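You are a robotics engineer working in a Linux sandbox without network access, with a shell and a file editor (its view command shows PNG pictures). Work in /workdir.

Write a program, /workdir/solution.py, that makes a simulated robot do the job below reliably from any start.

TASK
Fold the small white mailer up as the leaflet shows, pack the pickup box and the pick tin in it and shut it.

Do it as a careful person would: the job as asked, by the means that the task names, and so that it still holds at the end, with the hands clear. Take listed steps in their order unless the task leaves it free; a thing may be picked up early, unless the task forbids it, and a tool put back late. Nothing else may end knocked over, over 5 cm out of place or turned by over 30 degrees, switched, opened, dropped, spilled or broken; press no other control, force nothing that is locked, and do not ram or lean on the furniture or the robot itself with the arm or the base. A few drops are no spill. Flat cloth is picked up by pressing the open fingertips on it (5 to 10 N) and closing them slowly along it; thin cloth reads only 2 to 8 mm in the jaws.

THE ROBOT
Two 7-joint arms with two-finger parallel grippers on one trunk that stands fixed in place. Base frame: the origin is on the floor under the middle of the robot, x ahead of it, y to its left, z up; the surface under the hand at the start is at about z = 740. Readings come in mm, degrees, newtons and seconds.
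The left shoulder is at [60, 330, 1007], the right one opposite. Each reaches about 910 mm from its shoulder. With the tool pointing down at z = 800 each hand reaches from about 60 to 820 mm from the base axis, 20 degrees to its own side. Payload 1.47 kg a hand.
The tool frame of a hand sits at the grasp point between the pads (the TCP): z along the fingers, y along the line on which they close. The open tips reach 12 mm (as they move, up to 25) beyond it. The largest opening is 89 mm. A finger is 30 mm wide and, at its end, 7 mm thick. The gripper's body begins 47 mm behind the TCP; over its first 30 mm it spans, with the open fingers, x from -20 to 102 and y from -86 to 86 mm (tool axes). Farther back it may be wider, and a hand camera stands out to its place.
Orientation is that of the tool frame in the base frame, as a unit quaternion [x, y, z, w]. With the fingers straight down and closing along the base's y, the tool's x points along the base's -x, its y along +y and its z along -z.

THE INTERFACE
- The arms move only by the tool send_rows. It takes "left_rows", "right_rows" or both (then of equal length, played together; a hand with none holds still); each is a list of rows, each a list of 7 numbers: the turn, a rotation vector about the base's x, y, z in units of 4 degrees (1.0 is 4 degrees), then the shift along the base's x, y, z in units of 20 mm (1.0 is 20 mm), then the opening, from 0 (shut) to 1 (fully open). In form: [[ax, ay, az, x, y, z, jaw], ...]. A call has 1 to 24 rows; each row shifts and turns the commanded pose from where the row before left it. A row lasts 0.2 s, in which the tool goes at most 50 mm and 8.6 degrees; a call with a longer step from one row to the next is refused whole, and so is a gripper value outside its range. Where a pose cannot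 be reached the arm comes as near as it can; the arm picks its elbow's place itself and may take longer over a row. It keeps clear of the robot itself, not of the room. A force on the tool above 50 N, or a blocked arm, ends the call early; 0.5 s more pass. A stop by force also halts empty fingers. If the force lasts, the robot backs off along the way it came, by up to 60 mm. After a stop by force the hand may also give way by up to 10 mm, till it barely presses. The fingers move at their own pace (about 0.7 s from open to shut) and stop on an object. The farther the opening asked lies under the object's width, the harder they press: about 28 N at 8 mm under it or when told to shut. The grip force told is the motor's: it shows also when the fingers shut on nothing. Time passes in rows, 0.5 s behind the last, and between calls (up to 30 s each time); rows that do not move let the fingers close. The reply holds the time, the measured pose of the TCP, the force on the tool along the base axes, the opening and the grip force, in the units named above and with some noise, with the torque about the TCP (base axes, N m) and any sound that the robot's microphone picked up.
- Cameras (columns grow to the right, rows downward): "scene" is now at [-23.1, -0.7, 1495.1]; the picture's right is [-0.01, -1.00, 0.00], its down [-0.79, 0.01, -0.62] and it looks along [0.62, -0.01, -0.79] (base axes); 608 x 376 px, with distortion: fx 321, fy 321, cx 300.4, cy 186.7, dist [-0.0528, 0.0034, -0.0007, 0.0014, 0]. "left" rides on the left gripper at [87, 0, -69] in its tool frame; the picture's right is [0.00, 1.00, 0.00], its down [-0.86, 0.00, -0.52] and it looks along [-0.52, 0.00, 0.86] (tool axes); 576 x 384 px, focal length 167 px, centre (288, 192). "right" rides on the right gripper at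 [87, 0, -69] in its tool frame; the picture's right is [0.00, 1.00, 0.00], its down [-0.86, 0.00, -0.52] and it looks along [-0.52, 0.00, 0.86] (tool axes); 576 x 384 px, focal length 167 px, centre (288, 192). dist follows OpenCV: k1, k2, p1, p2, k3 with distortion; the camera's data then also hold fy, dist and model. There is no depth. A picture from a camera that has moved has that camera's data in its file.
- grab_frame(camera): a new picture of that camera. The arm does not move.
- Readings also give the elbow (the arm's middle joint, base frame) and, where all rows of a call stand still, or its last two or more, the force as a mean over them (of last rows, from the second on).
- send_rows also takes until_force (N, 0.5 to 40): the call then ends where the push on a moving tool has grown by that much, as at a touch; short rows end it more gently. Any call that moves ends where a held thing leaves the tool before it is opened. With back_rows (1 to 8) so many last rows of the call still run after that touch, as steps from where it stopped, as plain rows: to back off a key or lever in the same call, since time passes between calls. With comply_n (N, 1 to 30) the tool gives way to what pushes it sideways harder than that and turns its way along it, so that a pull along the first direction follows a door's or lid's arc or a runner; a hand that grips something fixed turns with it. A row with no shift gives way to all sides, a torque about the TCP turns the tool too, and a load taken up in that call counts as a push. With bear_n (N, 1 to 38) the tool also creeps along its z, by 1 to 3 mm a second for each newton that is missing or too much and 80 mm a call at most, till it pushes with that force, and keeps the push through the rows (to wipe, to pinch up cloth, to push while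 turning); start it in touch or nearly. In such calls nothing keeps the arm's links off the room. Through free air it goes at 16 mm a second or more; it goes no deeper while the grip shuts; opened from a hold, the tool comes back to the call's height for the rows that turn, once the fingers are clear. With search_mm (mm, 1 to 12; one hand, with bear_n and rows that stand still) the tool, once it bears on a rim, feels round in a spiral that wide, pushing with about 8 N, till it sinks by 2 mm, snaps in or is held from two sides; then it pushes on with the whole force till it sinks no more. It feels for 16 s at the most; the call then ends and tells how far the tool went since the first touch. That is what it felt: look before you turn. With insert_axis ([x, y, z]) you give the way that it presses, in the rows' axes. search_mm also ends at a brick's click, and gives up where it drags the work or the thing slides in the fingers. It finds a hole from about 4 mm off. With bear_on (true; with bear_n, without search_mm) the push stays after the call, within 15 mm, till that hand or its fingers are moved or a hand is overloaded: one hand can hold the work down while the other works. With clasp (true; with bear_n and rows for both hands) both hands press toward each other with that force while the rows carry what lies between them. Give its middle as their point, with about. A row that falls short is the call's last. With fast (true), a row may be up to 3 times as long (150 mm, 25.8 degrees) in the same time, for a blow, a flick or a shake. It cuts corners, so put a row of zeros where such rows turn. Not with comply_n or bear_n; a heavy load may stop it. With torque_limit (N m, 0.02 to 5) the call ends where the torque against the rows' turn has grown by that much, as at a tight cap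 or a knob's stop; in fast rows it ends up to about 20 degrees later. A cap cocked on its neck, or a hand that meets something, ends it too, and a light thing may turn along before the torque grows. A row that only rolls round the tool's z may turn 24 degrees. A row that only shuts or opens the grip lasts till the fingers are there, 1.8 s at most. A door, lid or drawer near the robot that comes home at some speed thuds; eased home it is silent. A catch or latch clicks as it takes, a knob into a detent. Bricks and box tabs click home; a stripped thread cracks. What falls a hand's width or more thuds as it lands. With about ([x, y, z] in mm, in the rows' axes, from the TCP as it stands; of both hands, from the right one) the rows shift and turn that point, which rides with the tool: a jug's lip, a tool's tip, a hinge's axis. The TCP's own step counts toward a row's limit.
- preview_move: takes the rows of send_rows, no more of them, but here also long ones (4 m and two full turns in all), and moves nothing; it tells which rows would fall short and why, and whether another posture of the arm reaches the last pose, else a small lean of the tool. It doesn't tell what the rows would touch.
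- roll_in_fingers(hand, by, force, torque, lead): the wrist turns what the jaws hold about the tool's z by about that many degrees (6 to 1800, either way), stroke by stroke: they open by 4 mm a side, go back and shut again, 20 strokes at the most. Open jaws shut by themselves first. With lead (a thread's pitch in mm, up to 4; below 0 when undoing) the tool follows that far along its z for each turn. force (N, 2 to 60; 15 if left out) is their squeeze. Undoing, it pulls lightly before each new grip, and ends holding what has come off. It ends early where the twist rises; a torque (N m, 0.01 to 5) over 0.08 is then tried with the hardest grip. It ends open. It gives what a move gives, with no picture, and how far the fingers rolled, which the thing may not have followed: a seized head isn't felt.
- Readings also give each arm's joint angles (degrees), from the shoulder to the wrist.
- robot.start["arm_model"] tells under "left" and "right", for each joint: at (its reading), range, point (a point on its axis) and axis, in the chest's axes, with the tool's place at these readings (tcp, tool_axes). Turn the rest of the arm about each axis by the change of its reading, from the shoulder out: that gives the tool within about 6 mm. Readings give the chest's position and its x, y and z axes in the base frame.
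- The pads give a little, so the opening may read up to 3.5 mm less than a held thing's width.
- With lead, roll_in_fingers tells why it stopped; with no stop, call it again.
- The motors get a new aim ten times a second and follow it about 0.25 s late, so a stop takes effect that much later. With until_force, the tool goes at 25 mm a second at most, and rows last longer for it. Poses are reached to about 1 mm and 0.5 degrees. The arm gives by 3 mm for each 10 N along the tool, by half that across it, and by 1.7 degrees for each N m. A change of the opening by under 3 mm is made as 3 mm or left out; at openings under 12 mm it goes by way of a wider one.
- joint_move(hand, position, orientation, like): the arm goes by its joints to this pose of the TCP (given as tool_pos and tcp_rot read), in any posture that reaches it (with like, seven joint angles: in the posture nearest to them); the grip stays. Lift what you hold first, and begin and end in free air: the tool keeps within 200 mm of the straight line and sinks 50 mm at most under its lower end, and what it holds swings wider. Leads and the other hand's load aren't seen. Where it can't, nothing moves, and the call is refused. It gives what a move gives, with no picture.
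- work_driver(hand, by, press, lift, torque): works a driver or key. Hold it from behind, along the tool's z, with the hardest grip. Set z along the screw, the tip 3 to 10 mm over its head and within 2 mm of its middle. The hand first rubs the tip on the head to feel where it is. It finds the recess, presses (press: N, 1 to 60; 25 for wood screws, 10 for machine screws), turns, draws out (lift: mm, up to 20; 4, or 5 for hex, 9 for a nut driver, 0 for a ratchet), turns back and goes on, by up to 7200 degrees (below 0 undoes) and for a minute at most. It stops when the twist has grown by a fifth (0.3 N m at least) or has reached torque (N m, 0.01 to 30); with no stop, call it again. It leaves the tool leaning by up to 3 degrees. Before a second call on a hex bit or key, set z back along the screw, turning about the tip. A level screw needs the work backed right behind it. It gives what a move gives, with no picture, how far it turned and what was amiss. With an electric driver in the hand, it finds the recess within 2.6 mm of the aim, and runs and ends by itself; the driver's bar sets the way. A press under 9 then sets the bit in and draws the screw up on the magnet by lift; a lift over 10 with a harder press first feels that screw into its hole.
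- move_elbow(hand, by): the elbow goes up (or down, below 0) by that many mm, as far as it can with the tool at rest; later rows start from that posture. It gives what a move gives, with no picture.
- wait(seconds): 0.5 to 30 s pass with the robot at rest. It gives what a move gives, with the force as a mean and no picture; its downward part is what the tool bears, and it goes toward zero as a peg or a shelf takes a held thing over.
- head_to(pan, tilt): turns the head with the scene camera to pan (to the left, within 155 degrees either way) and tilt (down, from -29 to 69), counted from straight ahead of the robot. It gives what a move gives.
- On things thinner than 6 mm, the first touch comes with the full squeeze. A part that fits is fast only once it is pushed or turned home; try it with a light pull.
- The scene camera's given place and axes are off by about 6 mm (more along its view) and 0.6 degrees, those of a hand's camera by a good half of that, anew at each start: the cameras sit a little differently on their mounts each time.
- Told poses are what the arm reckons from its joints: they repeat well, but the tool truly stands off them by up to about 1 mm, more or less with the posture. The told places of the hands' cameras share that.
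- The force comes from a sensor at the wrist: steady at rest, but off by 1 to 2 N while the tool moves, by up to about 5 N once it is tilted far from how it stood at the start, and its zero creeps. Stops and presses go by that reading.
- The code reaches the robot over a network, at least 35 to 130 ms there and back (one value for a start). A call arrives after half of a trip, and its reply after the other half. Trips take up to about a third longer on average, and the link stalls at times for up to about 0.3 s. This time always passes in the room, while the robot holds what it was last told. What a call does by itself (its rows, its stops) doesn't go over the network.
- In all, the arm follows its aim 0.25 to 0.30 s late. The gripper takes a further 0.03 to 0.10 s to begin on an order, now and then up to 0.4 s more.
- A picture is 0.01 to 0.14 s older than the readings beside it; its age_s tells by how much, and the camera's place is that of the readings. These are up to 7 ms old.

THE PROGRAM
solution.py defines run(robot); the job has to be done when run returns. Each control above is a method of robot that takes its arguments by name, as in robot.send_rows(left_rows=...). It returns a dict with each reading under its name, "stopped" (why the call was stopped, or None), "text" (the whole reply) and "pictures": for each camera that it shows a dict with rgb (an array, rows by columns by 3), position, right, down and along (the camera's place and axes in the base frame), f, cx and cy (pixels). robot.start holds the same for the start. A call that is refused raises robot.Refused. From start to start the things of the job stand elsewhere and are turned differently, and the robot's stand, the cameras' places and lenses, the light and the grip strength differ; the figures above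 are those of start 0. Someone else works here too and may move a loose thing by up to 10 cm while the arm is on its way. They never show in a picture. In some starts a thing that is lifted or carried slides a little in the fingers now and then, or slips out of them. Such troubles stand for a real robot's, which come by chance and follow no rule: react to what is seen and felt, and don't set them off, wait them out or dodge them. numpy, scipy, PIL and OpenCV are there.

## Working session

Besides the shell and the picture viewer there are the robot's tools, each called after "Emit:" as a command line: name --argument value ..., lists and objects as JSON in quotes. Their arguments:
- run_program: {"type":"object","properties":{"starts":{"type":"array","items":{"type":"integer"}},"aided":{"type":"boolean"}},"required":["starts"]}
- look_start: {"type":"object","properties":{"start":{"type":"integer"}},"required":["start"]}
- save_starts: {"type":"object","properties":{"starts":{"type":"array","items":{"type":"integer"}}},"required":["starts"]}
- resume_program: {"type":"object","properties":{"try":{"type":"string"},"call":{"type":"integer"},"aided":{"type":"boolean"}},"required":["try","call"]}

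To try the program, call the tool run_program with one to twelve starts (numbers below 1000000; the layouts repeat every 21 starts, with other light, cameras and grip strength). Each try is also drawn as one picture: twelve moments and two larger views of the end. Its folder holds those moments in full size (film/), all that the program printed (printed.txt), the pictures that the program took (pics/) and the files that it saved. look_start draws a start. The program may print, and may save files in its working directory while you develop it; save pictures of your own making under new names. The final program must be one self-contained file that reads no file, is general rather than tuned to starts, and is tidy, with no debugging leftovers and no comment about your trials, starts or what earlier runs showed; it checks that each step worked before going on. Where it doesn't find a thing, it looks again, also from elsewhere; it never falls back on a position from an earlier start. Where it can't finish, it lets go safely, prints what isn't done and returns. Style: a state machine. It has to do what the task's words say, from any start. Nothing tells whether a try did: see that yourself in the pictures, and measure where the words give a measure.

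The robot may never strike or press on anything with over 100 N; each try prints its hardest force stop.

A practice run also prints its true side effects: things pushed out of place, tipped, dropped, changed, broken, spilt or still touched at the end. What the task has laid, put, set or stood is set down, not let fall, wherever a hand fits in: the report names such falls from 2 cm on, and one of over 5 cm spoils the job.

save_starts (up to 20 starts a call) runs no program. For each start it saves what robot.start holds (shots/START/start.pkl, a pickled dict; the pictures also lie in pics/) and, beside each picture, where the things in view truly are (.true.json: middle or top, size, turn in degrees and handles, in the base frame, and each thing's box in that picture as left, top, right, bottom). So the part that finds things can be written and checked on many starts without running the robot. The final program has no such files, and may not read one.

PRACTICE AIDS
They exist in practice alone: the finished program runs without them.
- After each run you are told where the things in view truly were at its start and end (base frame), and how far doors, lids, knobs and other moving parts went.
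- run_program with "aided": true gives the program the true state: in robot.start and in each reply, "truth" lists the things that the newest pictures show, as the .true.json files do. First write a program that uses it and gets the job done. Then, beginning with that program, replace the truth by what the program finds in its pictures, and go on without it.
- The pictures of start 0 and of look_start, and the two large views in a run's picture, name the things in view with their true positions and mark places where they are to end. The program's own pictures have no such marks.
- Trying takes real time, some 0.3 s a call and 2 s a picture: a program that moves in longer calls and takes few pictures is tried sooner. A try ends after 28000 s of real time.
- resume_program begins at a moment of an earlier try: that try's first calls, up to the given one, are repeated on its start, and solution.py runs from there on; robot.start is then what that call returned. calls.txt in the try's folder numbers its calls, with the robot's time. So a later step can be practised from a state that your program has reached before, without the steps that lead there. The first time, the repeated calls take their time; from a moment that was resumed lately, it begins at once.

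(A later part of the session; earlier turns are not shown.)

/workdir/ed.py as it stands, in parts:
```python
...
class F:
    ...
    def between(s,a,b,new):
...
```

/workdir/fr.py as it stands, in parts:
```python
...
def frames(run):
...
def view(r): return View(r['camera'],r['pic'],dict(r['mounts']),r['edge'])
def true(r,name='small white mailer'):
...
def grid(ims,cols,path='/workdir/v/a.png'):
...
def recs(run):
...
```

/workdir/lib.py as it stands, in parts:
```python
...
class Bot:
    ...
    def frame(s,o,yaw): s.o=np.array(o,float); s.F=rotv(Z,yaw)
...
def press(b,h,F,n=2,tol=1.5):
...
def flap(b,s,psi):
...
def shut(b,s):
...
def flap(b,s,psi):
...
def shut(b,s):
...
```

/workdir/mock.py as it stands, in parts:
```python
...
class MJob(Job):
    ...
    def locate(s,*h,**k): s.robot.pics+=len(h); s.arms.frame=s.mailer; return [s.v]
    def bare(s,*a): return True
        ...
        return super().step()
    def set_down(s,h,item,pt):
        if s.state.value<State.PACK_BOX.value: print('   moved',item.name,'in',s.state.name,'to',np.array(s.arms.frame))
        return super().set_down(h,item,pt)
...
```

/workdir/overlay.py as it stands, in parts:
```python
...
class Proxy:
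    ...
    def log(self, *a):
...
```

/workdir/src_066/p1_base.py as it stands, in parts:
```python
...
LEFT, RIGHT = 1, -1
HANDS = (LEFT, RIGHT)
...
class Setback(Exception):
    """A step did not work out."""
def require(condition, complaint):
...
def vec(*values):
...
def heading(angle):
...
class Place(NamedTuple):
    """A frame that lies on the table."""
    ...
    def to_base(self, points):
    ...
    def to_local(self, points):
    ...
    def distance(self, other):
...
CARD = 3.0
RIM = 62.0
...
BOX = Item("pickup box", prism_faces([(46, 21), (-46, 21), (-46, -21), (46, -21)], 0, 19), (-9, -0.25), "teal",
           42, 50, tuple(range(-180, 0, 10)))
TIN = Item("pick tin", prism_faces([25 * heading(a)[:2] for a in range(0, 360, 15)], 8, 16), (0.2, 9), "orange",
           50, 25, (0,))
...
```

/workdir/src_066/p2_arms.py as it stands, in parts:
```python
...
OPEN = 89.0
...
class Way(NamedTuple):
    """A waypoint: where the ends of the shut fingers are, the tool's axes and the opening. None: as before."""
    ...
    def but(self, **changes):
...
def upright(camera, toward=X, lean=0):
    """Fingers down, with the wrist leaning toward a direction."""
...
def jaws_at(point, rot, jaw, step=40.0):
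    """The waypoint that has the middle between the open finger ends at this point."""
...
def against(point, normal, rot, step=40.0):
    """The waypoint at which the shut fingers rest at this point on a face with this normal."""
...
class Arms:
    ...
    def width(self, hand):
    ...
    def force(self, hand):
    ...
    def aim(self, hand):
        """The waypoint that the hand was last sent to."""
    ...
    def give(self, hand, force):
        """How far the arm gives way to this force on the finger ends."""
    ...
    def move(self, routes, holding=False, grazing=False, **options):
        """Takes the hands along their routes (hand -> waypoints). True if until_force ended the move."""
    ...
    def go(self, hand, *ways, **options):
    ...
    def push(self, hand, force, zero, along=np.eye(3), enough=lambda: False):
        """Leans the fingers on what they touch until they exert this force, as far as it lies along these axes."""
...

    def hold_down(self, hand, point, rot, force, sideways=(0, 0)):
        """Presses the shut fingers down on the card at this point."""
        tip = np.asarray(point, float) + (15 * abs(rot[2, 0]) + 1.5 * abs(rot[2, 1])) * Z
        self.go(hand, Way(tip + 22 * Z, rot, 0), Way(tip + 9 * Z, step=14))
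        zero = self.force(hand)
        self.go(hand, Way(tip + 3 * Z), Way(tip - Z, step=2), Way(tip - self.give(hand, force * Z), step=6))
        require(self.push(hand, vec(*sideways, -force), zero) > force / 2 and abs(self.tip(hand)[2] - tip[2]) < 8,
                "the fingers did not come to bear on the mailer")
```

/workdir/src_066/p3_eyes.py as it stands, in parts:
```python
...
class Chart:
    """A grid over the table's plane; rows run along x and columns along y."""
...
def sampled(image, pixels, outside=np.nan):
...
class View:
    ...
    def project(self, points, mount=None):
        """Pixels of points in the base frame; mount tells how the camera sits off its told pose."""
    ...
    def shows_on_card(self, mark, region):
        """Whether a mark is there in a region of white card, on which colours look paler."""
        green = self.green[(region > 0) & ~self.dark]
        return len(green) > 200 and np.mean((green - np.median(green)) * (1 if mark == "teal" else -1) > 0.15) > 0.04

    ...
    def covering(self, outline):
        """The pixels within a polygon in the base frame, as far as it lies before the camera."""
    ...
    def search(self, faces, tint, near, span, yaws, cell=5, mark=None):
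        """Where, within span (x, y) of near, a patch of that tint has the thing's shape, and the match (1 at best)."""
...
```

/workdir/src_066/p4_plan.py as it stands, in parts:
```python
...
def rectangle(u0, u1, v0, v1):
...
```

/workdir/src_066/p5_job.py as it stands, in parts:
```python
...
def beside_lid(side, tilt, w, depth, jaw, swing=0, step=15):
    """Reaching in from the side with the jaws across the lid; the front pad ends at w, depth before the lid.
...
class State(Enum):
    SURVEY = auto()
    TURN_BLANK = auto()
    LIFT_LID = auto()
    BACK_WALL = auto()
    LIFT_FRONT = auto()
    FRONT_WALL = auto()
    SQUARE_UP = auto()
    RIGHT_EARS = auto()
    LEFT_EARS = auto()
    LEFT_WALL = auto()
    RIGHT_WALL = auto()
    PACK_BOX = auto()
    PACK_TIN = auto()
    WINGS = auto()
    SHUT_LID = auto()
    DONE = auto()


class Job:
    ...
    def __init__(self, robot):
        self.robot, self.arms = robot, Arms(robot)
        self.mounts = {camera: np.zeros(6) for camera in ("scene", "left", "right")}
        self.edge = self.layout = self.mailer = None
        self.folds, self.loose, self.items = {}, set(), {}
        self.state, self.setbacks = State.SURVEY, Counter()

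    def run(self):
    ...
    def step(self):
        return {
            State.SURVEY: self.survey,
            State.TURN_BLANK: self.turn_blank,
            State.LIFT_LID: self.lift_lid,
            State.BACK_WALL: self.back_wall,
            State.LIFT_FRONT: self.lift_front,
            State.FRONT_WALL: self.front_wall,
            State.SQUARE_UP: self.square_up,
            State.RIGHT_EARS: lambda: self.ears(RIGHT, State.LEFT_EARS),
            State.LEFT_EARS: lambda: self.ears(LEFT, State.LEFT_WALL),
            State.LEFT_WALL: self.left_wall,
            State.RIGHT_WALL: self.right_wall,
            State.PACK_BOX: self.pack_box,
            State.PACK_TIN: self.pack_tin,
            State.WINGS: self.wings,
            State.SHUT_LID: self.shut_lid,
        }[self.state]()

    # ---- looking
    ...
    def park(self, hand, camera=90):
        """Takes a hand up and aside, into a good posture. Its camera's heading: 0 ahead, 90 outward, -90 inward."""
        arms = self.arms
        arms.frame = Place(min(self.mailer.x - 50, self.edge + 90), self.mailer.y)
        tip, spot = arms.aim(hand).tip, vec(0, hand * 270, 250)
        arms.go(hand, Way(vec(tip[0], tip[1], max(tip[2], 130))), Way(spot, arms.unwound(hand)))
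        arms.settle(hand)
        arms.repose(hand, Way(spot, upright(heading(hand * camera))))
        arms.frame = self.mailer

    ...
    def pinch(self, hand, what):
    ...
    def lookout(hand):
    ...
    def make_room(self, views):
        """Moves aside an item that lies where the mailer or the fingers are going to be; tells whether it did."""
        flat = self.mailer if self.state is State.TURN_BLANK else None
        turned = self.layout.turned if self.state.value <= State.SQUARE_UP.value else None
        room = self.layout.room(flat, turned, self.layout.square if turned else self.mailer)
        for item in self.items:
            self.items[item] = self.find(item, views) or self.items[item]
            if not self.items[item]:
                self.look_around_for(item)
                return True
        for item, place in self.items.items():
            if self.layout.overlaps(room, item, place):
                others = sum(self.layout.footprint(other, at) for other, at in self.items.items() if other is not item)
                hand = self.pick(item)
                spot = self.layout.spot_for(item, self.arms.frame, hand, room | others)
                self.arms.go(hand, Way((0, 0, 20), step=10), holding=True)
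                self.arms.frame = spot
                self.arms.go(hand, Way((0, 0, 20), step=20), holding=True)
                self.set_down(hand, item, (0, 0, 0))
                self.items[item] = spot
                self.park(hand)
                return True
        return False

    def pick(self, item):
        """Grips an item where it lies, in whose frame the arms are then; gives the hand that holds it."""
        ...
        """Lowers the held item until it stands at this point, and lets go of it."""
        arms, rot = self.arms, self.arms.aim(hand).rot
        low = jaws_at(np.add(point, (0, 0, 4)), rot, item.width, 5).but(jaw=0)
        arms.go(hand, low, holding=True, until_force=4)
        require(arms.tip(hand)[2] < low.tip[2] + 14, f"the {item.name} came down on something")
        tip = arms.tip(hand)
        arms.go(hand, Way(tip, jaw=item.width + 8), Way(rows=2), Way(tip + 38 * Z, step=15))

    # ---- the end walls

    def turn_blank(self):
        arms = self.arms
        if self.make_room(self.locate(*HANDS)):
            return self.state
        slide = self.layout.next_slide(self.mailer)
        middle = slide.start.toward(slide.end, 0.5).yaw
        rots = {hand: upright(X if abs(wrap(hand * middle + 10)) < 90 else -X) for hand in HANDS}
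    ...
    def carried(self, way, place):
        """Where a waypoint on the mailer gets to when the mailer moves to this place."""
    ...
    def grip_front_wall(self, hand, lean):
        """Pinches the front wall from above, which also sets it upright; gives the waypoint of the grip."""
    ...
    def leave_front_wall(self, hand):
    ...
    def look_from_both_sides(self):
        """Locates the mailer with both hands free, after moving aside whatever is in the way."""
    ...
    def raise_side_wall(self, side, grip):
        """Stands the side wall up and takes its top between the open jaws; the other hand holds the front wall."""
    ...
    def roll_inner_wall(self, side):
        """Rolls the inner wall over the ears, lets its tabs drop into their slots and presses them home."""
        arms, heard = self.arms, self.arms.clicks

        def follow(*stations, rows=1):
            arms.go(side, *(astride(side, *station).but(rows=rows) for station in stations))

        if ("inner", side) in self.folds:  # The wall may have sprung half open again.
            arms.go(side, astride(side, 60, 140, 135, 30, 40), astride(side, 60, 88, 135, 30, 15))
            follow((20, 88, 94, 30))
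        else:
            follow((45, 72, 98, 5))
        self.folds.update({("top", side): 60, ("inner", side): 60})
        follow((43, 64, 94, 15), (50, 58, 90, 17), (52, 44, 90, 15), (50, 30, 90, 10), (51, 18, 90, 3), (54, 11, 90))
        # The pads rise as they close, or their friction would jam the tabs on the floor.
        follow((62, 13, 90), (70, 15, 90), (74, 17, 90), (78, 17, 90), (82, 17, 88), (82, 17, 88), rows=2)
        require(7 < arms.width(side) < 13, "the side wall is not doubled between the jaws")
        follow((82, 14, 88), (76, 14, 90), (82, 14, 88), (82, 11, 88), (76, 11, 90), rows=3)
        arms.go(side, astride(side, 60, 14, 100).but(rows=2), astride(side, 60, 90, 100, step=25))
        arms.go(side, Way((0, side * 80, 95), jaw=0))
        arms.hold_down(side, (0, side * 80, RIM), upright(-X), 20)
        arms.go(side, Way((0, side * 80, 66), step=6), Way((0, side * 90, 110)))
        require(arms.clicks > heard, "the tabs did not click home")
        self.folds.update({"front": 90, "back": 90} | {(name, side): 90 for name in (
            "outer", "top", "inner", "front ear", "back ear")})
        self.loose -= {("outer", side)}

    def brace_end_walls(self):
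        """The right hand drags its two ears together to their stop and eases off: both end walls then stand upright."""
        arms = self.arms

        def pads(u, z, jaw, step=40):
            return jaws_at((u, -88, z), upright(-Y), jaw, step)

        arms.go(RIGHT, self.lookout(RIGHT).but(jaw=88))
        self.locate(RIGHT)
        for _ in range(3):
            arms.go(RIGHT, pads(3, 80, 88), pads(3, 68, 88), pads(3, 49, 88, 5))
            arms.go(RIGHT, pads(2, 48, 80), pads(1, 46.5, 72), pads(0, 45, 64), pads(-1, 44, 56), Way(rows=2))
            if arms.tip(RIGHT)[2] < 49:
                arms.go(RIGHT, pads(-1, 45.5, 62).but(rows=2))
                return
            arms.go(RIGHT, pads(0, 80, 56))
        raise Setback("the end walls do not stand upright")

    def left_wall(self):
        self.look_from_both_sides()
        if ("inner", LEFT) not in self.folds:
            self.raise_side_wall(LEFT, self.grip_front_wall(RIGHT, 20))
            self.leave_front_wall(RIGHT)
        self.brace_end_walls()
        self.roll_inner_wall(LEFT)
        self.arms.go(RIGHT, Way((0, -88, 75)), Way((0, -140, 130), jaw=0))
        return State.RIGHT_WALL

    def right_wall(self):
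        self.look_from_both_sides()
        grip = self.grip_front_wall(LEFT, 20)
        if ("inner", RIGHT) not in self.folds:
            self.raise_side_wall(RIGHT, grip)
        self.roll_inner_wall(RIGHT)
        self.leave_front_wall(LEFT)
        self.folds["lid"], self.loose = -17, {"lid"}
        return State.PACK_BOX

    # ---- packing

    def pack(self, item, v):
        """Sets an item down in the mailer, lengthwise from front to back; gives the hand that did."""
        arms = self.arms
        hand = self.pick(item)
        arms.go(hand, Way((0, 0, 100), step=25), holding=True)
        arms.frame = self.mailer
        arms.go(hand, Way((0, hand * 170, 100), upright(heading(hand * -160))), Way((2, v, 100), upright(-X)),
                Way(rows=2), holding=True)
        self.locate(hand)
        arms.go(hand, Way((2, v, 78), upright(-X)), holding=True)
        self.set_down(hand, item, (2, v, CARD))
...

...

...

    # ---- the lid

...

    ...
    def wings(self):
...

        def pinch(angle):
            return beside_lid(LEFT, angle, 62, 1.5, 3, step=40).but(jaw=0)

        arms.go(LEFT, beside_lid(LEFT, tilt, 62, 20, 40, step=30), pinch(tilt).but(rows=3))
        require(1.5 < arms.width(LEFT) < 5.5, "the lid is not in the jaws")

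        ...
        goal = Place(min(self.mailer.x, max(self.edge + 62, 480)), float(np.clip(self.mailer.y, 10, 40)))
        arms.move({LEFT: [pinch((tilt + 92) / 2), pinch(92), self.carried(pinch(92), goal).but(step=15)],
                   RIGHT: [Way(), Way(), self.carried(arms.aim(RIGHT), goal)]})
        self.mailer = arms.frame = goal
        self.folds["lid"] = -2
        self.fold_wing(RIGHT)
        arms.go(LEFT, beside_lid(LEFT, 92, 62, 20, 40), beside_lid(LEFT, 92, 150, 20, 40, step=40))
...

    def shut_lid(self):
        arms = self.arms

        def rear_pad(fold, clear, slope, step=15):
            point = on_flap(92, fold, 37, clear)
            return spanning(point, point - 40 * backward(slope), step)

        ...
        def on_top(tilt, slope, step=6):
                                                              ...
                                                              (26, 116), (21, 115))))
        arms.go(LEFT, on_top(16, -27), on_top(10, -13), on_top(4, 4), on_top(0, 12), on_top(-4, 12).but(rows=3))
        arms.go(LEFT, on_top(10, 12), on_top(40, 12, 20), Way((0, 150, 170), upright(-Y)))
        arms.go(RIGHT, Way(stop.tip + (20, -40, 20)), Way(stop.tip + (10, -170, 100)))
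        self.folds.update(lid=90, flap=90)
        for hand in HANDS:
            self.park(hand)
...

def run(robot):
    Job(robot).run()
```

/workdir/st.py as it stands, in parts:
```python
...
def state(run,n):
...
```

```bash
cd /workdir; cat > t2.py <<'E'
exec(open('/workdir/fr.py').read())
ims=[]
for s in (1,2,3,4,5,6,8,10,11,15):
    F=frames(f'066_start{s}')
    rs=[r for r in F.values() if any(w.startswith('packed') for w in r['where'])]
    for r,item in zip(rs,(BOX,TIN)):
        v=view(r); M=Place(*r['mailer'])
        M=true(r)
        floor=v.covering(M.to_base(rectangle(-52,52,-79,79)+20*Z))
        region=(floor>0)&~v.dark
        g=(v.green-np.median(v.green[region]))*(1 if item is BOX else -1)
        m=region&(g>0.15)
        chart=Chart((-60,60),(-85,85),2)
        pts=M.to_base(np.stack([chart.x,chart.y,np.full(chart.x.shape,22. if item is BOX else 19.)],-1))
        mm=sampled(m,v.project(pts),0)>0.5
        t=M.to_local(r['T'][item.name][:3])
        print(s,item.name,'n',mm.sum(),'centroid %.1f %.1f'%(chart.x[mm].mean(),chart.y[mm].mean()),'u',np.percentile(chart.x[mm],(2,98)),'v',np.percentile(chart.y[mm],(2,98)),'true',t[:2])
        if s in (1,5,10):
            im=v.picture['rgb'][...,::-1].copy(); im2=im.copy(); im2[m]=(0,0,255)
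            ims+=[im[60:330,130:450],im2[60:330,130:450]]
grid(ims,4)
E
python3 t2.py
```

```text
1 pickup box n 294 centroid 13.7 39.3 u [-42.  48.] v [27. 55.] true [ 0.6 48.2]
1 pick tin n 209 centroid 9.3 -18.0 u [-46.  26.] v [-41.   5.] true [  3.2 -16.8]
2 pickup box n 386 centroid 12.6 39.9 u [-38.6  50. ] v [27. 55.] true [ 3.1 49.1]
2 pick tin n 364 centroid 6.0 -15.5 u [-46.  28.] v [-39.  34.] true [  4.3 -15.9]
3 pickup box n 335 centroid 15.0 39.3 u [-40.  48.] v [27. 55.] true [ 2.2 48. ]
3 pick tin n 329 centroid 4.7 -14.1 u [-46.  26.] v [-39.   71.9] true [  3.3 -15.9]
4 pickup box n 327 centroid 15.7 40.9 u [-40.  50.] v [29. 57.] true [ 3. 49.]
4 pick tin n 390 centroid 0.7 -14.1 u [-46.  24.] v [-59.4  59.4] true [  4. -17.]
5 pickup box n 413 centroid 4.7 9.1 u [-40.  50.] v [-3. 23.] true [ 4.  19.5]/workdir/t2.py:17: RuntimeWarning: Mean of empty slice.
  print(s,item.name,'n',mm.sum(),'centroid %.1f %.1f'%(chart.x[mm].mean(),chart.y[mm].mean()),'u',np.percentile(chart.x[mm],(2,98)),'v',np.percentile(chart.y[mm],(2,98)),'true',t[:2])
numpy/_core/_methods.py:144: RuntimeWarning: invalid value encountered in scalar divide
  ret = ret.dtype.type(ret / rcount)
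Traceback (most recent call last):
  File "/workdir/t2.py", line 17, in <module>
    print(s,item.name,'n',mm.sum(),'centroid %.1f %.1f'%(chart.x[mm].mean(),chart.y[mm].mean()),'u',np.percentile(chart.x[mm],(2,98)),'v',np.percentile(chart.y[mm],(2,98)),'true',t[:2])
                                                                                                    ~~~~~~~~~~~~~^^^^^^^^^^^^^^^^^^^^
IndexError: index 0 is out of bounds for axis 0 with size 0
```

View /workdir/v/a.png

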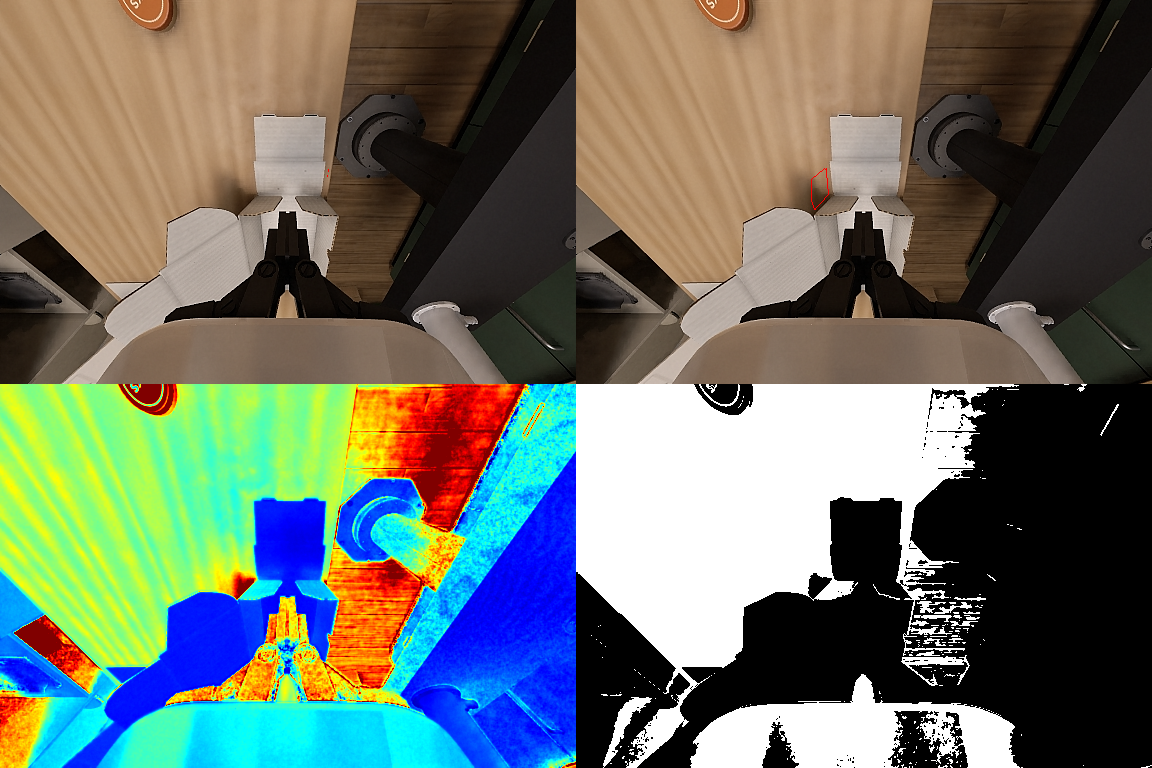

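```bash
cd /workdir; cat > t3.py <<'E'
exec(open('/workdir/fr.py').read())
import re
for name in sys.argv[1:]:
    R=recs(name); W={int(l.split()[0]):l.split()[2] for l in open(f'runs/{name}/log.txt') if re.match(r'\d+ ',l)}
    last=None
    for n in sorted(R):
        T={t['name']:t for t in R[n][2].get('truth') or []}
        if 'small white mailer' not in T or not re.search('pack|wing|shut|shift|press',W[n]): continue
        t=T['small white mailer']; M=Place(t['centre'][0],t['centre'][1],t['yaw']+90)
        o=[(k[-3:],M.to_local(T[k]['centre']).round(0).tolist()) for k in ('pickup box','pick tin') if k in T and np.abs(M.to_local(T[k]['centre'])[:2]).max()<80]
        if o and o!=last: print(n,W[n],t['centre'],t.get('tilt'),o)
        last=o or last
E
python3 t3.py 066_start10
```

```text
233 pack_box:1475>pack:1458 [498.0, -10.0, 741.0] 0 [('box', [1.0, 17.0, 105.0])]
235 pack_box:1475>pack:1461 [498.0, -10.0, 741.0] 0 [('box', [-0.0, 16.0, 84.0])]
236 pack:1462>set_down:1144 [498.0, -10.0, 741.0] 0 [('box', [-0.0, 15.0, 12.0])]
238 pack_box:1476 [498.0, -10.0, 741.0] 0 [('box', [0.0, 49.0, 12.0])]
253 pack_tin:1482>pack:1458 [498.0, -10.0, 741.0] 0 [('box', [0.0, 49.0, 12.0]), ('tin', [2.0, -16.0, 106.0])]
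255 pack_tin:1482>pack:1461 [498.0, -10.0, 741.0] 0 [('box', [0.0, 49.0, 12.0]), ('tin', [3.0, -16.0, 85.0])]
256 pack:1462>set_down:1144 [498.0, -10.0, 741.0] 0 [('box', [0.0, 49.0, 12.0]), ('tin', [3.0, -17.0, 11.0])]
269 wings:1518 [497.0, -10.0, 742.0] 0 [('box', [-1.0, 50.0, 13.0]), ('tin', [3.0, -16.0, 11.0])]
270 wings:1523 [492.0, 9.0, 742.0] 1 [('box', [-2.0, 49.0, 13.0]), ('tin', [2.0, -17.0, 12.0])]
271 wings:1527>fold_wing:1494 [491.0, 10.0, 742.0] 1 [('box', [-1.0, 50.0, 13.0]), ('tin', [2.0, -16.0, 12.0])]
272 wings:1527>fold_wing:1495 [491.0, 8.0, 742.0] 0 [('box', [-2.0, 50.0, 13.0]), ('tin', [1.0, -16.0, 11.0])]
273 wings:1528 [491.0, 8.0, 742.0] 1 [('box', [-3.0, 50.0, 13.0]), ('tin', [1.0, -16.0, 12.0])]
274 wings:1529>fold_wing:1494 [491.0, 7.0, 742.0] 0 [('box', [-3.0, 50.0, 13.0]), ('tin', [0.0, -17.0, 11.0])]
275 wings:1529>fold_wing:1495 [490.0, 8.0, 742.0] 1 [('box', [-4.0, 50.0, 13.0]), ('tin', [-1.0, -16.0, 11.0])]
276 wings:1530>leave_wing:1500 [491.0, 8.0, 742.0] 0 [('box', [-4.0, 50.0, 13.0]), ('tin', [-1.0, -17.0, 11.0])]
277 shut_lid:1550 [489.0, 8.0, 741.0] 0 [('box', [-4.0, 49.0, 12.0]), ('tin', [-1.0, -17.0, 11.0])]
278 shut_lid:1550 [490.0, 7.0, 742.0] 0 [('box', [-4.0, 50.0, 13.0]), ('tin', [-1.0, -16.0, 11.0])]
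279 shut_lid:1553 [492.0, 8.0, 742.0] 1 [('box', [-5.0, 49.0, 13.0]), ('tin', [-2.0, -17.0, 11.0])]
280 shut_lid:1554 [491.0, 8.0, 742.0] 0 [('box', [-5.0, 50.0, 13.0]), ('tin', [-2.0, -16.0, 11.0])]
281 shut_lid:1556>leave_wing:1500 [491.0, 8.0, 741.0] 0 [('box', [-4.0, 50.0, 12.0]), ('tin', [-2.0, -16.0, 11.0])]
283 shut_lid:1561 [493.0, 8.0, 741.0] 0 [('box', [-5.0, 51.0, 12.0]), ('tin', [-3.0, -16.0, 11.0])]
284 shut_lid:1563 [487.0, 7.0, 741.0] 0 [('box', [-6.0, 51.0, 12.0]), ('tin', [-2.0, -16.0, 11.0])]
```

```bash
cd /workdir; cat > t2.py <<'E'
exec(open('/workdir/fr.py').read())
ims=[]
for d in sorted(glob.glob('runs/066*')+glob.glob('runs/065*')):
    F=frames(d[5:])
    rs=[r for r in F.values() if any(w.startswith('packed') for w in r['where']) and r['camera']!='scene']
    out=[]
    for r in rs:
        v=view(r); M=true(r)
        for half in ((-52,52,-79,79),(-35,45,-60,60)):
            floor=v.covering(M.to_base(rectangle(*half)+20*Z))
            region=(floor>0)&~v.dark
            g=v.green-np.median(v.green[region])
            out.append('%.3f/%.3f'%(np.mean(g[region]>0.15),np.mean(g[region]<-0.15)))
        out.append('|')
        if d[5:] in ('066_start1','066_start4','066_start15'):
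            im=v.picture['rgb'][...,::-1].copy(); im2=im.copy(); im2[region&(g>0.15)]=(0,255,0); im2[region&(g<-0.15)]=(0,0,255)
            ims+=[im[60:330,130:450],im2[60:330,130:450]]
    print(d,*out)
grid(ims,4)
E
python3 t2.py
```

```text
runs/065_start10
runs/065_start11
runs/065_start14 0.056/0.028 0.072/0.000 | 0.070/0.081 0.087/0.131 |
runs/065_start15
runs/065_start3
runs/065_start4
runs/066_start1 0.067/0.007 0.081/0.000 | 0.075/0.050 0.093/0.102 |
runs/066_start10 0.061/0.013 0.081/0.000 | 0.096/0.099 0.113/0.175 |
runs/066_start11 0.078/0.022 0.091/0.000 | 0.109/0.116 0.148/0.185 |
runs/066_start15 0.064/0.042 0.074/0.000 | 0.097/0.077 0.102/0.142 |
runs/066_start2 0.091/0.012 0.107/0.000 | 0.079/0.083 0.084/0.169 |
runs/066_start3 0.080/0.011 0.103/0.000 | 0.068/0.078 0.080/0.154 |
runs/066_start4 0.076/0.027 0.091/0.000 | 0.089/0.095 0.099/0.169 |
runs/066_start5 0.099/0.014 0.101/0.000 |
runs/066_start6 0.061/0.024 0.074/0.000 | 0.080/0.076 0.095/0.154 |
runs/066_start7
runs/066_start8 0.082/0.037 0.104/0.000 | 0.102/0.115 0.107/0.185 |
runs/066_start9
```

View /workdir/v/a.png

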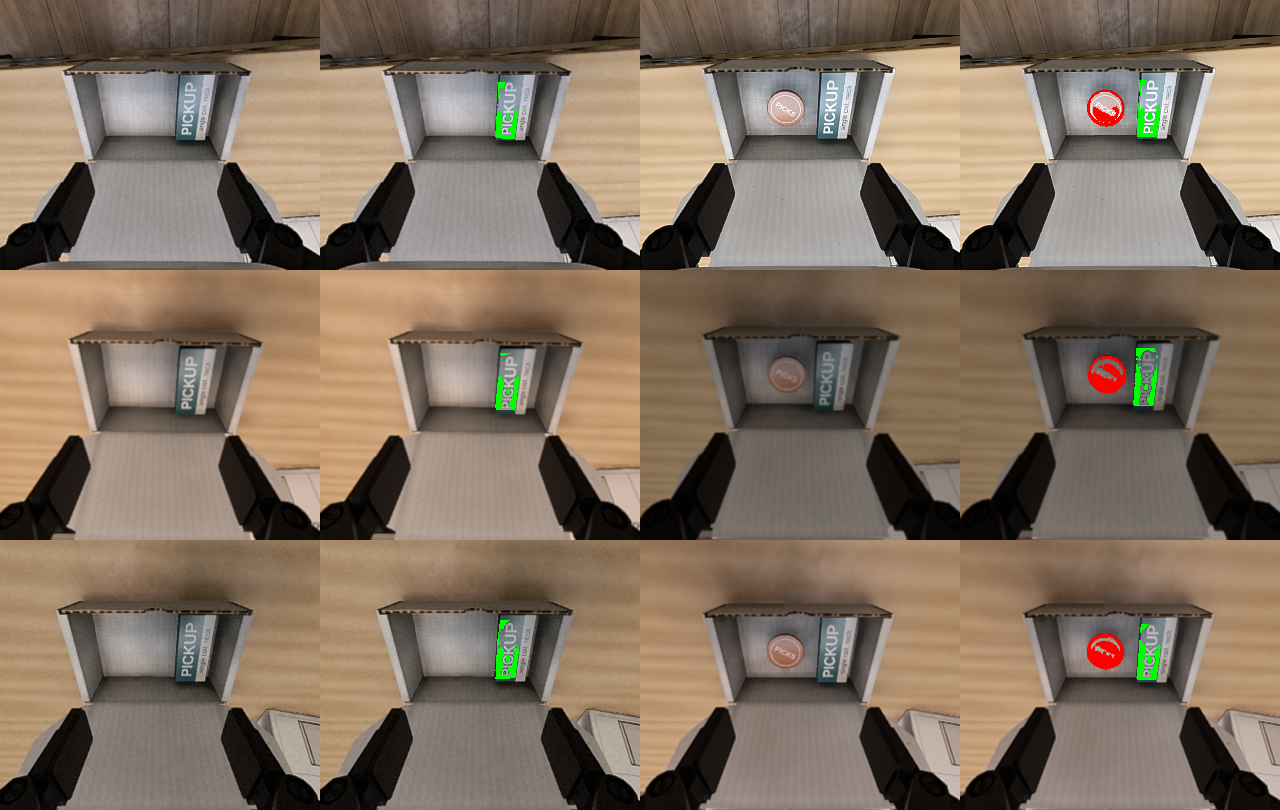

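```bash
cd /workdir; cat ed.py; cat > e1.py <<'E'
from ed import *
with F('p2') as f:
    f.between('    def hold_down(self, hand','@@END@@','') if False else None
s=open('src/p2_arms.py').read()
i=s.index('    def hold_down(')
s=s[:i]+'''    def press(self, hand, point, rot, force, sideways=(0, 0)):
        """Presses the shut fingers down on the card at this point, but no deeper than it gives; tells how hard."""
        tip = np.asarray(point, float) + (15 * abs(rot[2, 0]) + 1.5 * abs(rot[2, 1])) * Z
        self.go(hand, Way(tip + 22 * Z, rot, 0), Way(tip + 9 * Z, step=14))
        zero = self.force(hand)
        self.go(hand, Way(tip + 3 * Z), Way(tip - Z, step=2), Way(tip - self.give(hand, force * Z), step=6))
        return self.push(hand, vec(*sideways, -force), zero, enough=lambda: self.tip(hand)[2] < tip[2] - 3)

    def hold_down(self, hand, point, rot, force, sideways=(0, 0)):
        require(self.press(hand, point, rot, force, sideways) > force / 2 and self.tip(hand)[2] < point[2] + 20,
                "the fingers did not come to bear on the mailer")
'''
open('src/p2_arms.py','w').write(s)
E
grep -h -E "(hold_for_back_wall|steady|front_wall):[0-9]+ +\|" runs/066*/log.txt | awk '{print $3, $4,$5,$6}' | sed -E 's/^[a-z_]+:[0-9]+>//' | awk '{split($3,a,","); split($4,b,","); if (b[3]>8) {k=$1; z[k]=z[k]" "a[3]}} END{for(k in z) print k, z[k]}' | cut -c1-500
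```

```text
"""helper for edits: from ed import *; with F('p5') as f: f.rep(a,b)"""
import glob
class F:
    def __init__(s,k): s.p=glob.glob(f'/workdir/src/{k}*.py')[0]; s.s=open(s.p).read()
    def __enter__(s): return s
    def __exit__(s,t,*a):
        if t is None: open(s.p,'w').write(s.s)
    def rep(s,a,b,n=1):
        assert s.s.count(a)==n,(a,s.s.count(a)); s.s=s.s.replace(a,b)
    def between(s,a,b,new):
        i=s.s.index(a); j=s.s.index(b,i+1); s.s=s.s[:i]+new+s.s[j:]
hold_for_back_wall:1193  5.2 5.1 5.1 5.1 5.1 4.7 4.7 4.7 4.7 4.7 4.9 4.9 4.9 4.9 4.9 5.2 5.2 5.2 5.2 5.1 4.8 4.8 4.7 4.8 4.7 5.0 5.0 4.9 5.0 4.8 4.7 4.7 4.7 4.5 4.7 5.2 5.2 5.2 5.2 5.1 4.9 4.8 4.7 4.7 4.7 5.0 4.9 4.9 4.9 4.9 5.0 4.9 4.9 4.9 4.9 4.8 4.8 4.8 4.8 4.8
front_wall:1292  2.6 2.5 2.4 2.8 2.8 2.7 2.7 2.7 3.0 2.9 2.9 2.9 2.8 2.7 2.7 2.6 2.6 2.6 3.1 3.1 3.1 3.1 2.3 2.2 2.2 2.2 2.1 3.0 2.9 2.9 2.8 2.8 3.0 2.9 2.9 2.9 2.5 2.4 2.4 2.4 2.3 2.2 2.1 2.1 3.0 2.9 2.9 2.8 2.8 3.0 3.0 2.9 2.9
steady:1034  8.0 8.0 8.0 7.9 7.8 7.7 7.6 7.7 7.6 7.9 7.9 7.9 7.9 7.9 7.6 7.5 7.5 7.5 7.5 8.1 8.1 8.1 8.0 8.0 8.0 8.0 8.0 7.9 8.0 8.6 8.6 8.5 8.5 8.5 7.7 7.6 7.6 7.5 7.5 8.1 8.0 8.0 8.1 8.0 8.0 8.0 8.0 8.1 8.1 8.1 8.0 8.0 7.2 7.2 7.1 7.1 7.1 7.6 7.6 7.6 7.5 7.9 7.9 7.8 7.8 7.8 8.4 8.4 8.4 8.4 8.2 8.2 8.2 8.1 8.1 8.1 8.2 8.0 8.0 7.5 7.4 7.4 7.4 8.4 8.3 8.3 8.3 7.5 7.5 7.5 7.4 7.4 7.9 7.9 7.9 7.9 7.9 8.1 8.1 8.0 8.0 8.0 8.0 8.0 7.9 7.9 7.8 7.8 7.8 7.8 7.8
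```

```bash
cd /workdir; sed -i 's/point\[2\] + 20/point[2] + 14/' e1.py; cat >> e1.py <<'E'
with F('p3') as f:
    f.rep('> 0.15) > 0.04','> 0.13) > 0.03')
with F('p5') as f:
    f.rep('''    PACK_BOX = auto()
''','''    PACK_BOX = auto()
    SHIFT_BOX = auto()
''')
    f.rep('''    SHUT_LID = auto()
''','''    SHUT_LID = auto()
    PRESS_LID = auto()
''')
    f.rep('''            State.PACK_TIN: self.pack_tin,
''','''            State.SHIFT_BOX: self.shift_box,
            State.PACK_TIN: self.pack_tin,
''')
    f.rep('''            State.SHUT_LID: self.shut_lid,
''','''            State.SHUT_LID: self.shut_lid,
            State.PRESS_LID: self.press_lid,
''')
    f.rep('''        self.state, self.setbacks = State.SURVEY, Counter()
''','''        self.clicks, self.box_side = 0, LEFT
        self.state, self.setbacks = State.SURVEY, Counter()
''')
    # set-down
    f.rep('''                self.set_down(hand, item, (0, 0, 0))
                self.items[item] = spot
                self.park(hand)
''','''                self.set_down(hand, item)
''')
    f.between('    def set_down(','    # ---- the end walls','''    def lower(self, hand, item, point):
        """Lowers the held item until it stands at this point. False if it comes down on something."""
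        low = jaws_at(np.add(point, (0, 0, 4)), self.arms.aim(hand).rot, item.width, 5).but(jaw=0)
        self.arms.go(hand, low, holding=True, until_force=4)
        return self.arms.tip(hand)[2] < low.tip[2] + 14

    def release(self, hand, item):
        tip = self.arms.tip(hand)
        self.arms.go(hand, Way(tip, jaw=item.width + 8), Way(rows=2), Way(tip + 38 * Z, step=15))

    def set_down(self, hand, item):
        """Stands the held item on the table, at the origin of the arms' frame."""
        self.items[item] = self.arms.frame
        require(self.lower(hand, item, (0, 0, 0)), f"the {item.name} came down on something")
        self.release(hand, item)
        self.park(hand)

''')
    # latch
    f.rep('arms, heard = self.arms, self.arms.clicks','arms = self.arms')
    f.between('        arms.hold_down(side, (0, side * 80, RIM)','    def brace_end_walls','''        arms.press(side, (0, side * 80, RIM), upright(-X), 20)
        arms.go(side, Way((0, side * 80, 66), step=6), Way((0, side * 90, 110)))
        require(self.latched(side), "the tabs did not click home")

    def latched(self, side):
        """Whether a side wall's tabs were heard to click home; if so, the wall counts as done."""
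        if self.arms.clicks == self.clicks:
            return False
        self.clicks = self.arms.clicks
        self.folds.update({"front": 90, "back": 90, "lid": -17} | {(name, side): 90 for name in (
            "outer", "top", "inner", "front ear", "back ear")})
        self.loose -= {("outer", side)}
        return True

''')
    f.between('        def pads(u, z, jaw','    # ---- packing','''        def pads(u, z, jaw, step=40):
            return jaws_at((middle + u, -88, z), upright(-Y), jaw, step)

        arms.go(RIGHT, self.lookout(RIGHT).but(jaw=88))
        self.locate(RIGHT)
        middle = -1
        for _ in range(4):
            arms.go(RIGHT, pads(3, 80, 88), pads(3, 68, 88), pads(3, 49, 88, 5))
            arms.go(RIGHT, pads(2, 48, 80), pads(1, 46.5, 72), pads(0, 45, 64), pads(-0.5, 44, 56), Way(rows=2))
            u, _, z = arms.tip(RIGHT)
            if z < 46.8 and abs(u) < 4:
                arms.go(RIGHT, pads(-0.5, 45.5, 62).but(rows=2))
                return
            arms.go(RIGHT, pads(0, 80, 56))
            middle -= np.clip(0.6 * u, -3, 3)  # The hand is drawn toward an ear on which a pad sticks.
        raise Setback("the end walls do not stand upright")

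    def left_wall(self):
        if not self.latched(LEFT):
            self.look_from_both_sides()
            if ("inner", LEFT) not in self.folds:
                self.raise_side_wall(LEFT, self.grip_front_wall(RIGHT, 20))
                self.leave_front_wall(RIGHT)
            self.brace_end_walls()
            self.roll_inner_wall(LEFT)
            self.arms.go(RIGHT, Way((0, -88, 75)), Way((0, -140, 130), jaw=0))
        return State.RIGHT_WALL

    def right_wall(self):
        if not self.latched(RIGHT):
            self.look_from_both_sides()
            grip = self.grip_front_wall(LEFT, 20)
            if ("inner", RIGHT) not in self.folds:
                self.raise_side_wall(RIGHT, grip)
            self.roll_inner_wall(RIGHT)
            self.leave_front_wall(LEFT)
        self.loose = {"lid"}
        return State.PACK_BOX

''')
    f.between('    def pack(self','    # ---- the lid','''    def lies_inside(self, hand, item):
        """Looks into the mailer from above."""
        arms = self.arms
        tip = arms.aim(hand).tip
        arms.go(hand, Way(vec(*tip[:2], max(tip[2], 110)), step=25), Way((0, 0, 130), upright(-X), OPEN), Way(rows=2))
        view = self.locate(hand)[0]
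        arms.go(hand, Way((0, hand * 150, 150), jaw=0))
        return view.shows_on_card(item.mark, view.covering(self.mailer.to_base(rectangle(-35, 45, -62, 62) + 20 * Z)))

    def pack(self, item, u, v):
        """Sets an item down in the mailer, lengthwise from front to back. If it doesn't go in, it is put back."""
        arms = self.arms
        if self.setbacks[self.state]:
            self.park(LEFT, 160)
            if self.lies_inside(LEFT, item):
                return True
        hand = self.pick(item)
        origin = arms.frame
        arms.go(hand, Way((0, 0, 38), step=16), holding=True)
        arms.frame = self.mailer
        start = arms.aim(hand)
        beside = [Way(vec(start.tip[0], hand * max(hand * start.tip[1], 230), 38), start.rot),
                  Way(vec(0, hand * 190, 38), upright(heading(hand * -160)))]
        arms.move({hand: beside, -hand: [self.lookout(-hand)]}, holding=True)
        self.locate(-hand)
        over = [Way((0, hand * 170, 80)), Way((u, v, 80), upright(-X), step=30)]
        arms.move({hand: over + [Way(rows=2)], -hand: [Way((0, -hand * 220, 170))]}, holding=True)
        if not self.lower(hand, item, (u, v, CARD)):
            arms.go(hand, *over[::-1], *beside[::-1], holding=True)
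            arms.frame = origin
            arms.go(hand, Way((0, 0, 38), upright(X)), holding=True)
            self.set_down(hand, item)
            return False
        if item is BOX:  # Only against the back wall does the box leave room for the flap.
            tip = arms.tip(hand) + 3 * Z
            arms.go(hand, Way(tip), Way(tip + 10 * X, step=4), holding=True)
            self.lower(hand, item, (u + 10, v, CARD))
        self.release(hand, item)
        require(self.lies_inside(hand, item), f"the {item.name} is not in the mailer")
        return True

    def pack_box(self):
        return State.SHIFT_BOX if self.pack(BOX, 0, 15 * self.box_side) else State.PACK_BOX

    def shift_box(self):
        """Pushes the box to one side to make room for the tin, while the other hand backs the mailer up."""
        arms, side = self.arms, self.box_side
        self.park(side)
        self.park(-side, 160)
        arms.go(side, self.lookout(side))
        self.locate(side)
        before, stop = self.mailer, against(vec(4, side * 92, 22), side * Y, upright(side * Y, side * Y, 38)).but(jaw=40)
        arms.move({side: [stop.but(tip=stop.tip + (0, side * 50, 60)), stop.but(tip=stop.tip + side * 15 * Y),
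                          stop.but(step=8)],
                   -side: [Way((4, -side * 150, 130), upright(-X), 0), Way((4, -side * 22, 90)), Way((4, -side * 22, 45))]})
        if arms.go(-side, Way((4, -side * 22, 9), step=5), until_force=6):
            self.box_side = -side
            raise Setback("the finger came down on the pickup box")
        arms.go(-side, Way((4, side * 17, 9), step=8), Way((4, side * 7, 12)))
        arms.move({side: [Way(stop.tip + side * 20 * Y), Way((0, side * 220, 170), upright(side * Y), 0)],
                   -side: [Way((4, side * 7, 110), step=25)]})
        require(self.lies_inside(-side, BOX) and self.mailer.distance(before) < 8, "the pickup box did not slide aside")
        return State.PACK_TIN

    def pack_tin(self):
        return State.WINGS if self.pack(TIN, 5, -16 * self.box_side) else State.SHIFT_BOX

''')
    f.rep('''        def pinch(angle):
            return beside_lid(LEFT, angle, 62, 1.5, 3, step=40).but(jaw=0)
''','''        def pinch(angle, down=0):
            way = beside_lid(LEFT, angle, 62, 1.5, 3, step=40)
            return way.but(tip=way.tip - down * Z, jaw=0)
''')
    f.rep('require(1.5 < arms.width(LEFT) < 5.5, "the lid','require(1.5 < arms.width(LEFT) < 12, "the lid')
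    f.rep('''[pinch((tilt + 92) / 2), pinch(92), self.carried(pinch(92), goal).but(step=15)]''','''[pinch((tilt + 92) / 2, 1), pinch(92, 2), self.carried(pinch(92, 2), goal).but(step=15)]''')
    f.rep('''        self.folds["lid"] = -2
''','')
    f.rep('''    def shut_lid(self):
        arms = self.arms
''','''    def shut_lid(self):
        arms = self.arms
        if arms.width(RIGHT) > 12:  # The lid is no longer held up.
            return State.PRESS_LID if "flap" in self.folds else State.WINGS
''')
    f.rep('''        arms.go(LEFT, on_top(16, -27),''','''        self.folds.update(lid=90, flap=90)
        arms.go(LEFT, on_top(16, -27),''')
    f.between('''        self.folds.update(lid=90, flap=90)
        for hand in HANDS:''','def run(robot)','''        return State.PRESS_LID

    def press_lid(self):
        """Presses the lid home, feels whether it lies on the rim, and looks whether it stays shut."""
        arms = self.arms
        self.look_from_both_sides()
        arms.go(LEFT, Way((-30, 0, 150)))
        arms.press(LEFT, (-30, 0, RIM), upright(Y), 7)
        height = arms.tip(LEFT)[2]
        arms.go(LEFT, Way((-30, 0, 75), step=6), Way((-30, 0, 150)), self.lookout(LEFT))
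        require(height < RIM + 4, "the lid does not go right down")
        require(self.bare(self.locate(*HANDS), {"lid": 50, "flap": 30}), "the lid sprang open")
        for hand in HANDS:
            self.park(hand)
        return State.DONE


''')
    # items that are packed are no longer looked for
    f.rep('''        """Moves aside an item that lies where the mailer or the fingers are going to be; tells whether it did."""
''','''        """Moves aside an item that lies where the mailer or the fingers are going to be; tells whether it did."""
        if self.state.value >= State.PACK_BOX.value:
            return False
''')
E
python3 e1.py && python3 build.py sb=3 && cat mock.py | head -80
```

```text
"""kinematic mock: python errors, reach, joint limits, arm-arm distance"""
import os,sys,glob,pickle,json,traceback
src=''.join(open(f).read() for f in sorted(glob.glob('/workdir/src/p*.py')))
open('/tmp/mock_src.py','w').write(src)
exec(compile(src,'/tmp/mock_src.py','exec'))
np.set_printoptions(precision=0,suppress=True,linewidth=200)
def load(s):
    st=pickle.load(open(f'/workdir/shots/{s}/start.pkl','rb')); T={}
    for f in glob.glob(f'/workdir/shots/{s}/pics/*.true.json'):
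        for t in json.load(open(f))['things']: T[t['name']]=t
    return st,T
def seg(p,q,r,s):
    a=np.linspace(p,q,8)[:,None]; b=np.linspace(r,s,8)[None]
    return np.linalg.norm(a-b,axis=2).min()
class Mock:
    class Refused(Exception): pass
    def __init__(s,st):
        s.start=st; s.ch={h:Chain(st,h) for h in HANDS}; s.q={h:np.array(st[NAME[h]+'_joint angles']) for h in HANDS}
        s.p={h:np.array(st[NAME[h]+'_tool_pos']) for h in HANDS}; s.R={h:Rotation.from_quat(st[NAME[h]+'_tcp_rot']).as_matrix() for h in HANDS}
        s.w={h:89 for h in HANDS}; s.t=0; s.bad={}; s.calls=0; s.pics=0; s.trace=[]
    def where(s): return '>'.join([f'{f.name}:{f.lineno}' for f in traceback.extract_stack() if f.name in Job.__dict__ and f.name not in('run','step')][:2])
    def flag(s,k,v):
        k=(s.where(),k); s.bad[k]=max(s.bad.get(k,0),v)
    def ik(s,h):
        c=s.ch[h]; q=s.q[h].copy()
        for k in range(25):
            at,R,P,A=c.forward(q); e=np.r_[(s.p[h]-at)/300,cv2.Rodrigues(s.R[h]@R.T)[0].ravel()]
            if np.abs(e).max()<1e-3: break
            J=np.vstack([np.cross(A,at-P).T/300,A.T]); d=J.T@np.linalg.solve(J@J.T+1e-3*np.eye(6),e)
            q=np.clip(q+np.degrees(d*min(1,.3/np.abs(d).max())),c.range[:,0],c.range[:,1])
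        err=np.linalg.norm(e)*300
        if err>3:
            s.flag(NAME[h]+' reach',err)
            if VERB: print('     reach',s.where(),NAME[h],q,'%.0f'%err)
        if np.abs(q-s.q[h]).max()>28: s.flag(NAME[h]+' jump',np.abs(q-s.q[h]).max())
        m=np.minimum(q-c.range[:,0],c.range[:,1]-q)
        if m.min()<10: s.flag(NAME[h]+' J%d near end'%(m.argmin()+1),10-m.min())
        s.q[h]=q
    def reply(s):
        r=dict(stopped=None,text='click',time_s=s.t); s.calls+=1
        for h in HANDS:
            n=NAME[h]; r.update({n+'_tool_pos':s.p[h].tolist(),n+'_tcp_rot':Rotation.from_matrix(s.R[h]).as_quat().tolist(),n+'_contact_force':[0,0,9*(h==LEFT and s.p[h][2]<775)],n+'_moment':[0,0,0],n+'_width':s.w[h],n+'_joint angles':s.q[h].tolist()})
        return r
    def gap(s):
        L={}
        for h in HANDS:
            at,R,P,A=s.ch[h].forward(s.q[h]); L[h]=[(P[1],P[3],55),(P[3],P[5],50),(P[5],at-160*R[:,2],45),(at-160*R[:,2],at-70*R[:,2],42),(at+R@vec(30,0,-85),at+R@vec(95,0,-85),16)]
        g=min(seg(a[0],a[1],b[0],b[1])-a[2]-b[2] for a in L[1] for b in L[-1])
        if g<10: s.flag('arms close (10-gap)',10-g)
    def send_rows(s,left_rows=None,right_rows=None,**o):
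        rows={LEFT:left_rows,RIGHT:right_rows}; n=len(left_rows or right_rows); assert n<=24
        if left_rows and right_rows: assert len(left_rows)==len(right_rows)
        for k in range(n):
            for h in HANDS:
                if rows[h]:
                    r=np.array(rows[h][k])
                    if np.linalg.norm(r[3:6])*20>50 or np.linalg.norm(r[:3])*4>8.6: s.flag('LONG ROW',np.linalg.norm(r[3:6])*20)
                    s.p[h]=s.p[h]+r[3:6]*20; s.R[h]=cv2.Rodrigues(np.radians(r[:3]*4))[0]@s.R[h]; s.w[h]=r[6]*89; s.ik(h)
            s.gap(); s.trace.append((s.where(),{h:(s.p[h].copy(),s.R[h].copy(),s.w[h]) for h in HANDS}))
        s.t+=.2*n+.6
        if VERB and os.environ.get('J'): print('  ',s.where(),*[s.q[h] for h in HANDS if rows[h]])
        return s.reply()
    def joint_move(s,hand,position,orientation,like):
        h=LEFT if hand=='left' else RIGHT; s.t+=1+np.abs(s.q[h]-like).max()/45; s.p[h]=np.array(position); s.R[h]=Rotation.from_quat(orientation).as_matrix(); s.q[h]=np.array(like); s.ik(h)
        if VERB: print('   joint_move',hand,s.where(),s.q[h])
        return s.reply()
    def head_to(s,**k): return s.reply()
    def grab_frame(s,camera): s.pics+=1; return dict(pictures={camera:s.start['pictures']['scene']})
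def require(c,m):
    if not c and ('room' in m): print('   REQ',m)
VERB=len(sys.argv)==2
class MJob(Job):
    def view(s,c):
        s.robot.pics+=1
        if not hasattr(s,'v'): s.v=View('scene',s.robot.start['pictures']['scene'],s.mounts)
        return s.v
    def locate(s,*h,**k): s.robot.pics+=len(h); s.arms.frame=s.mailer; return [s.v]
    def bare(s,*a): return True
    def find(s,item,views):
        return s.items.get(item) or Place(*T[item.name]['centre'][:2],T[item.name]['yaw']*(item is BOX))
```

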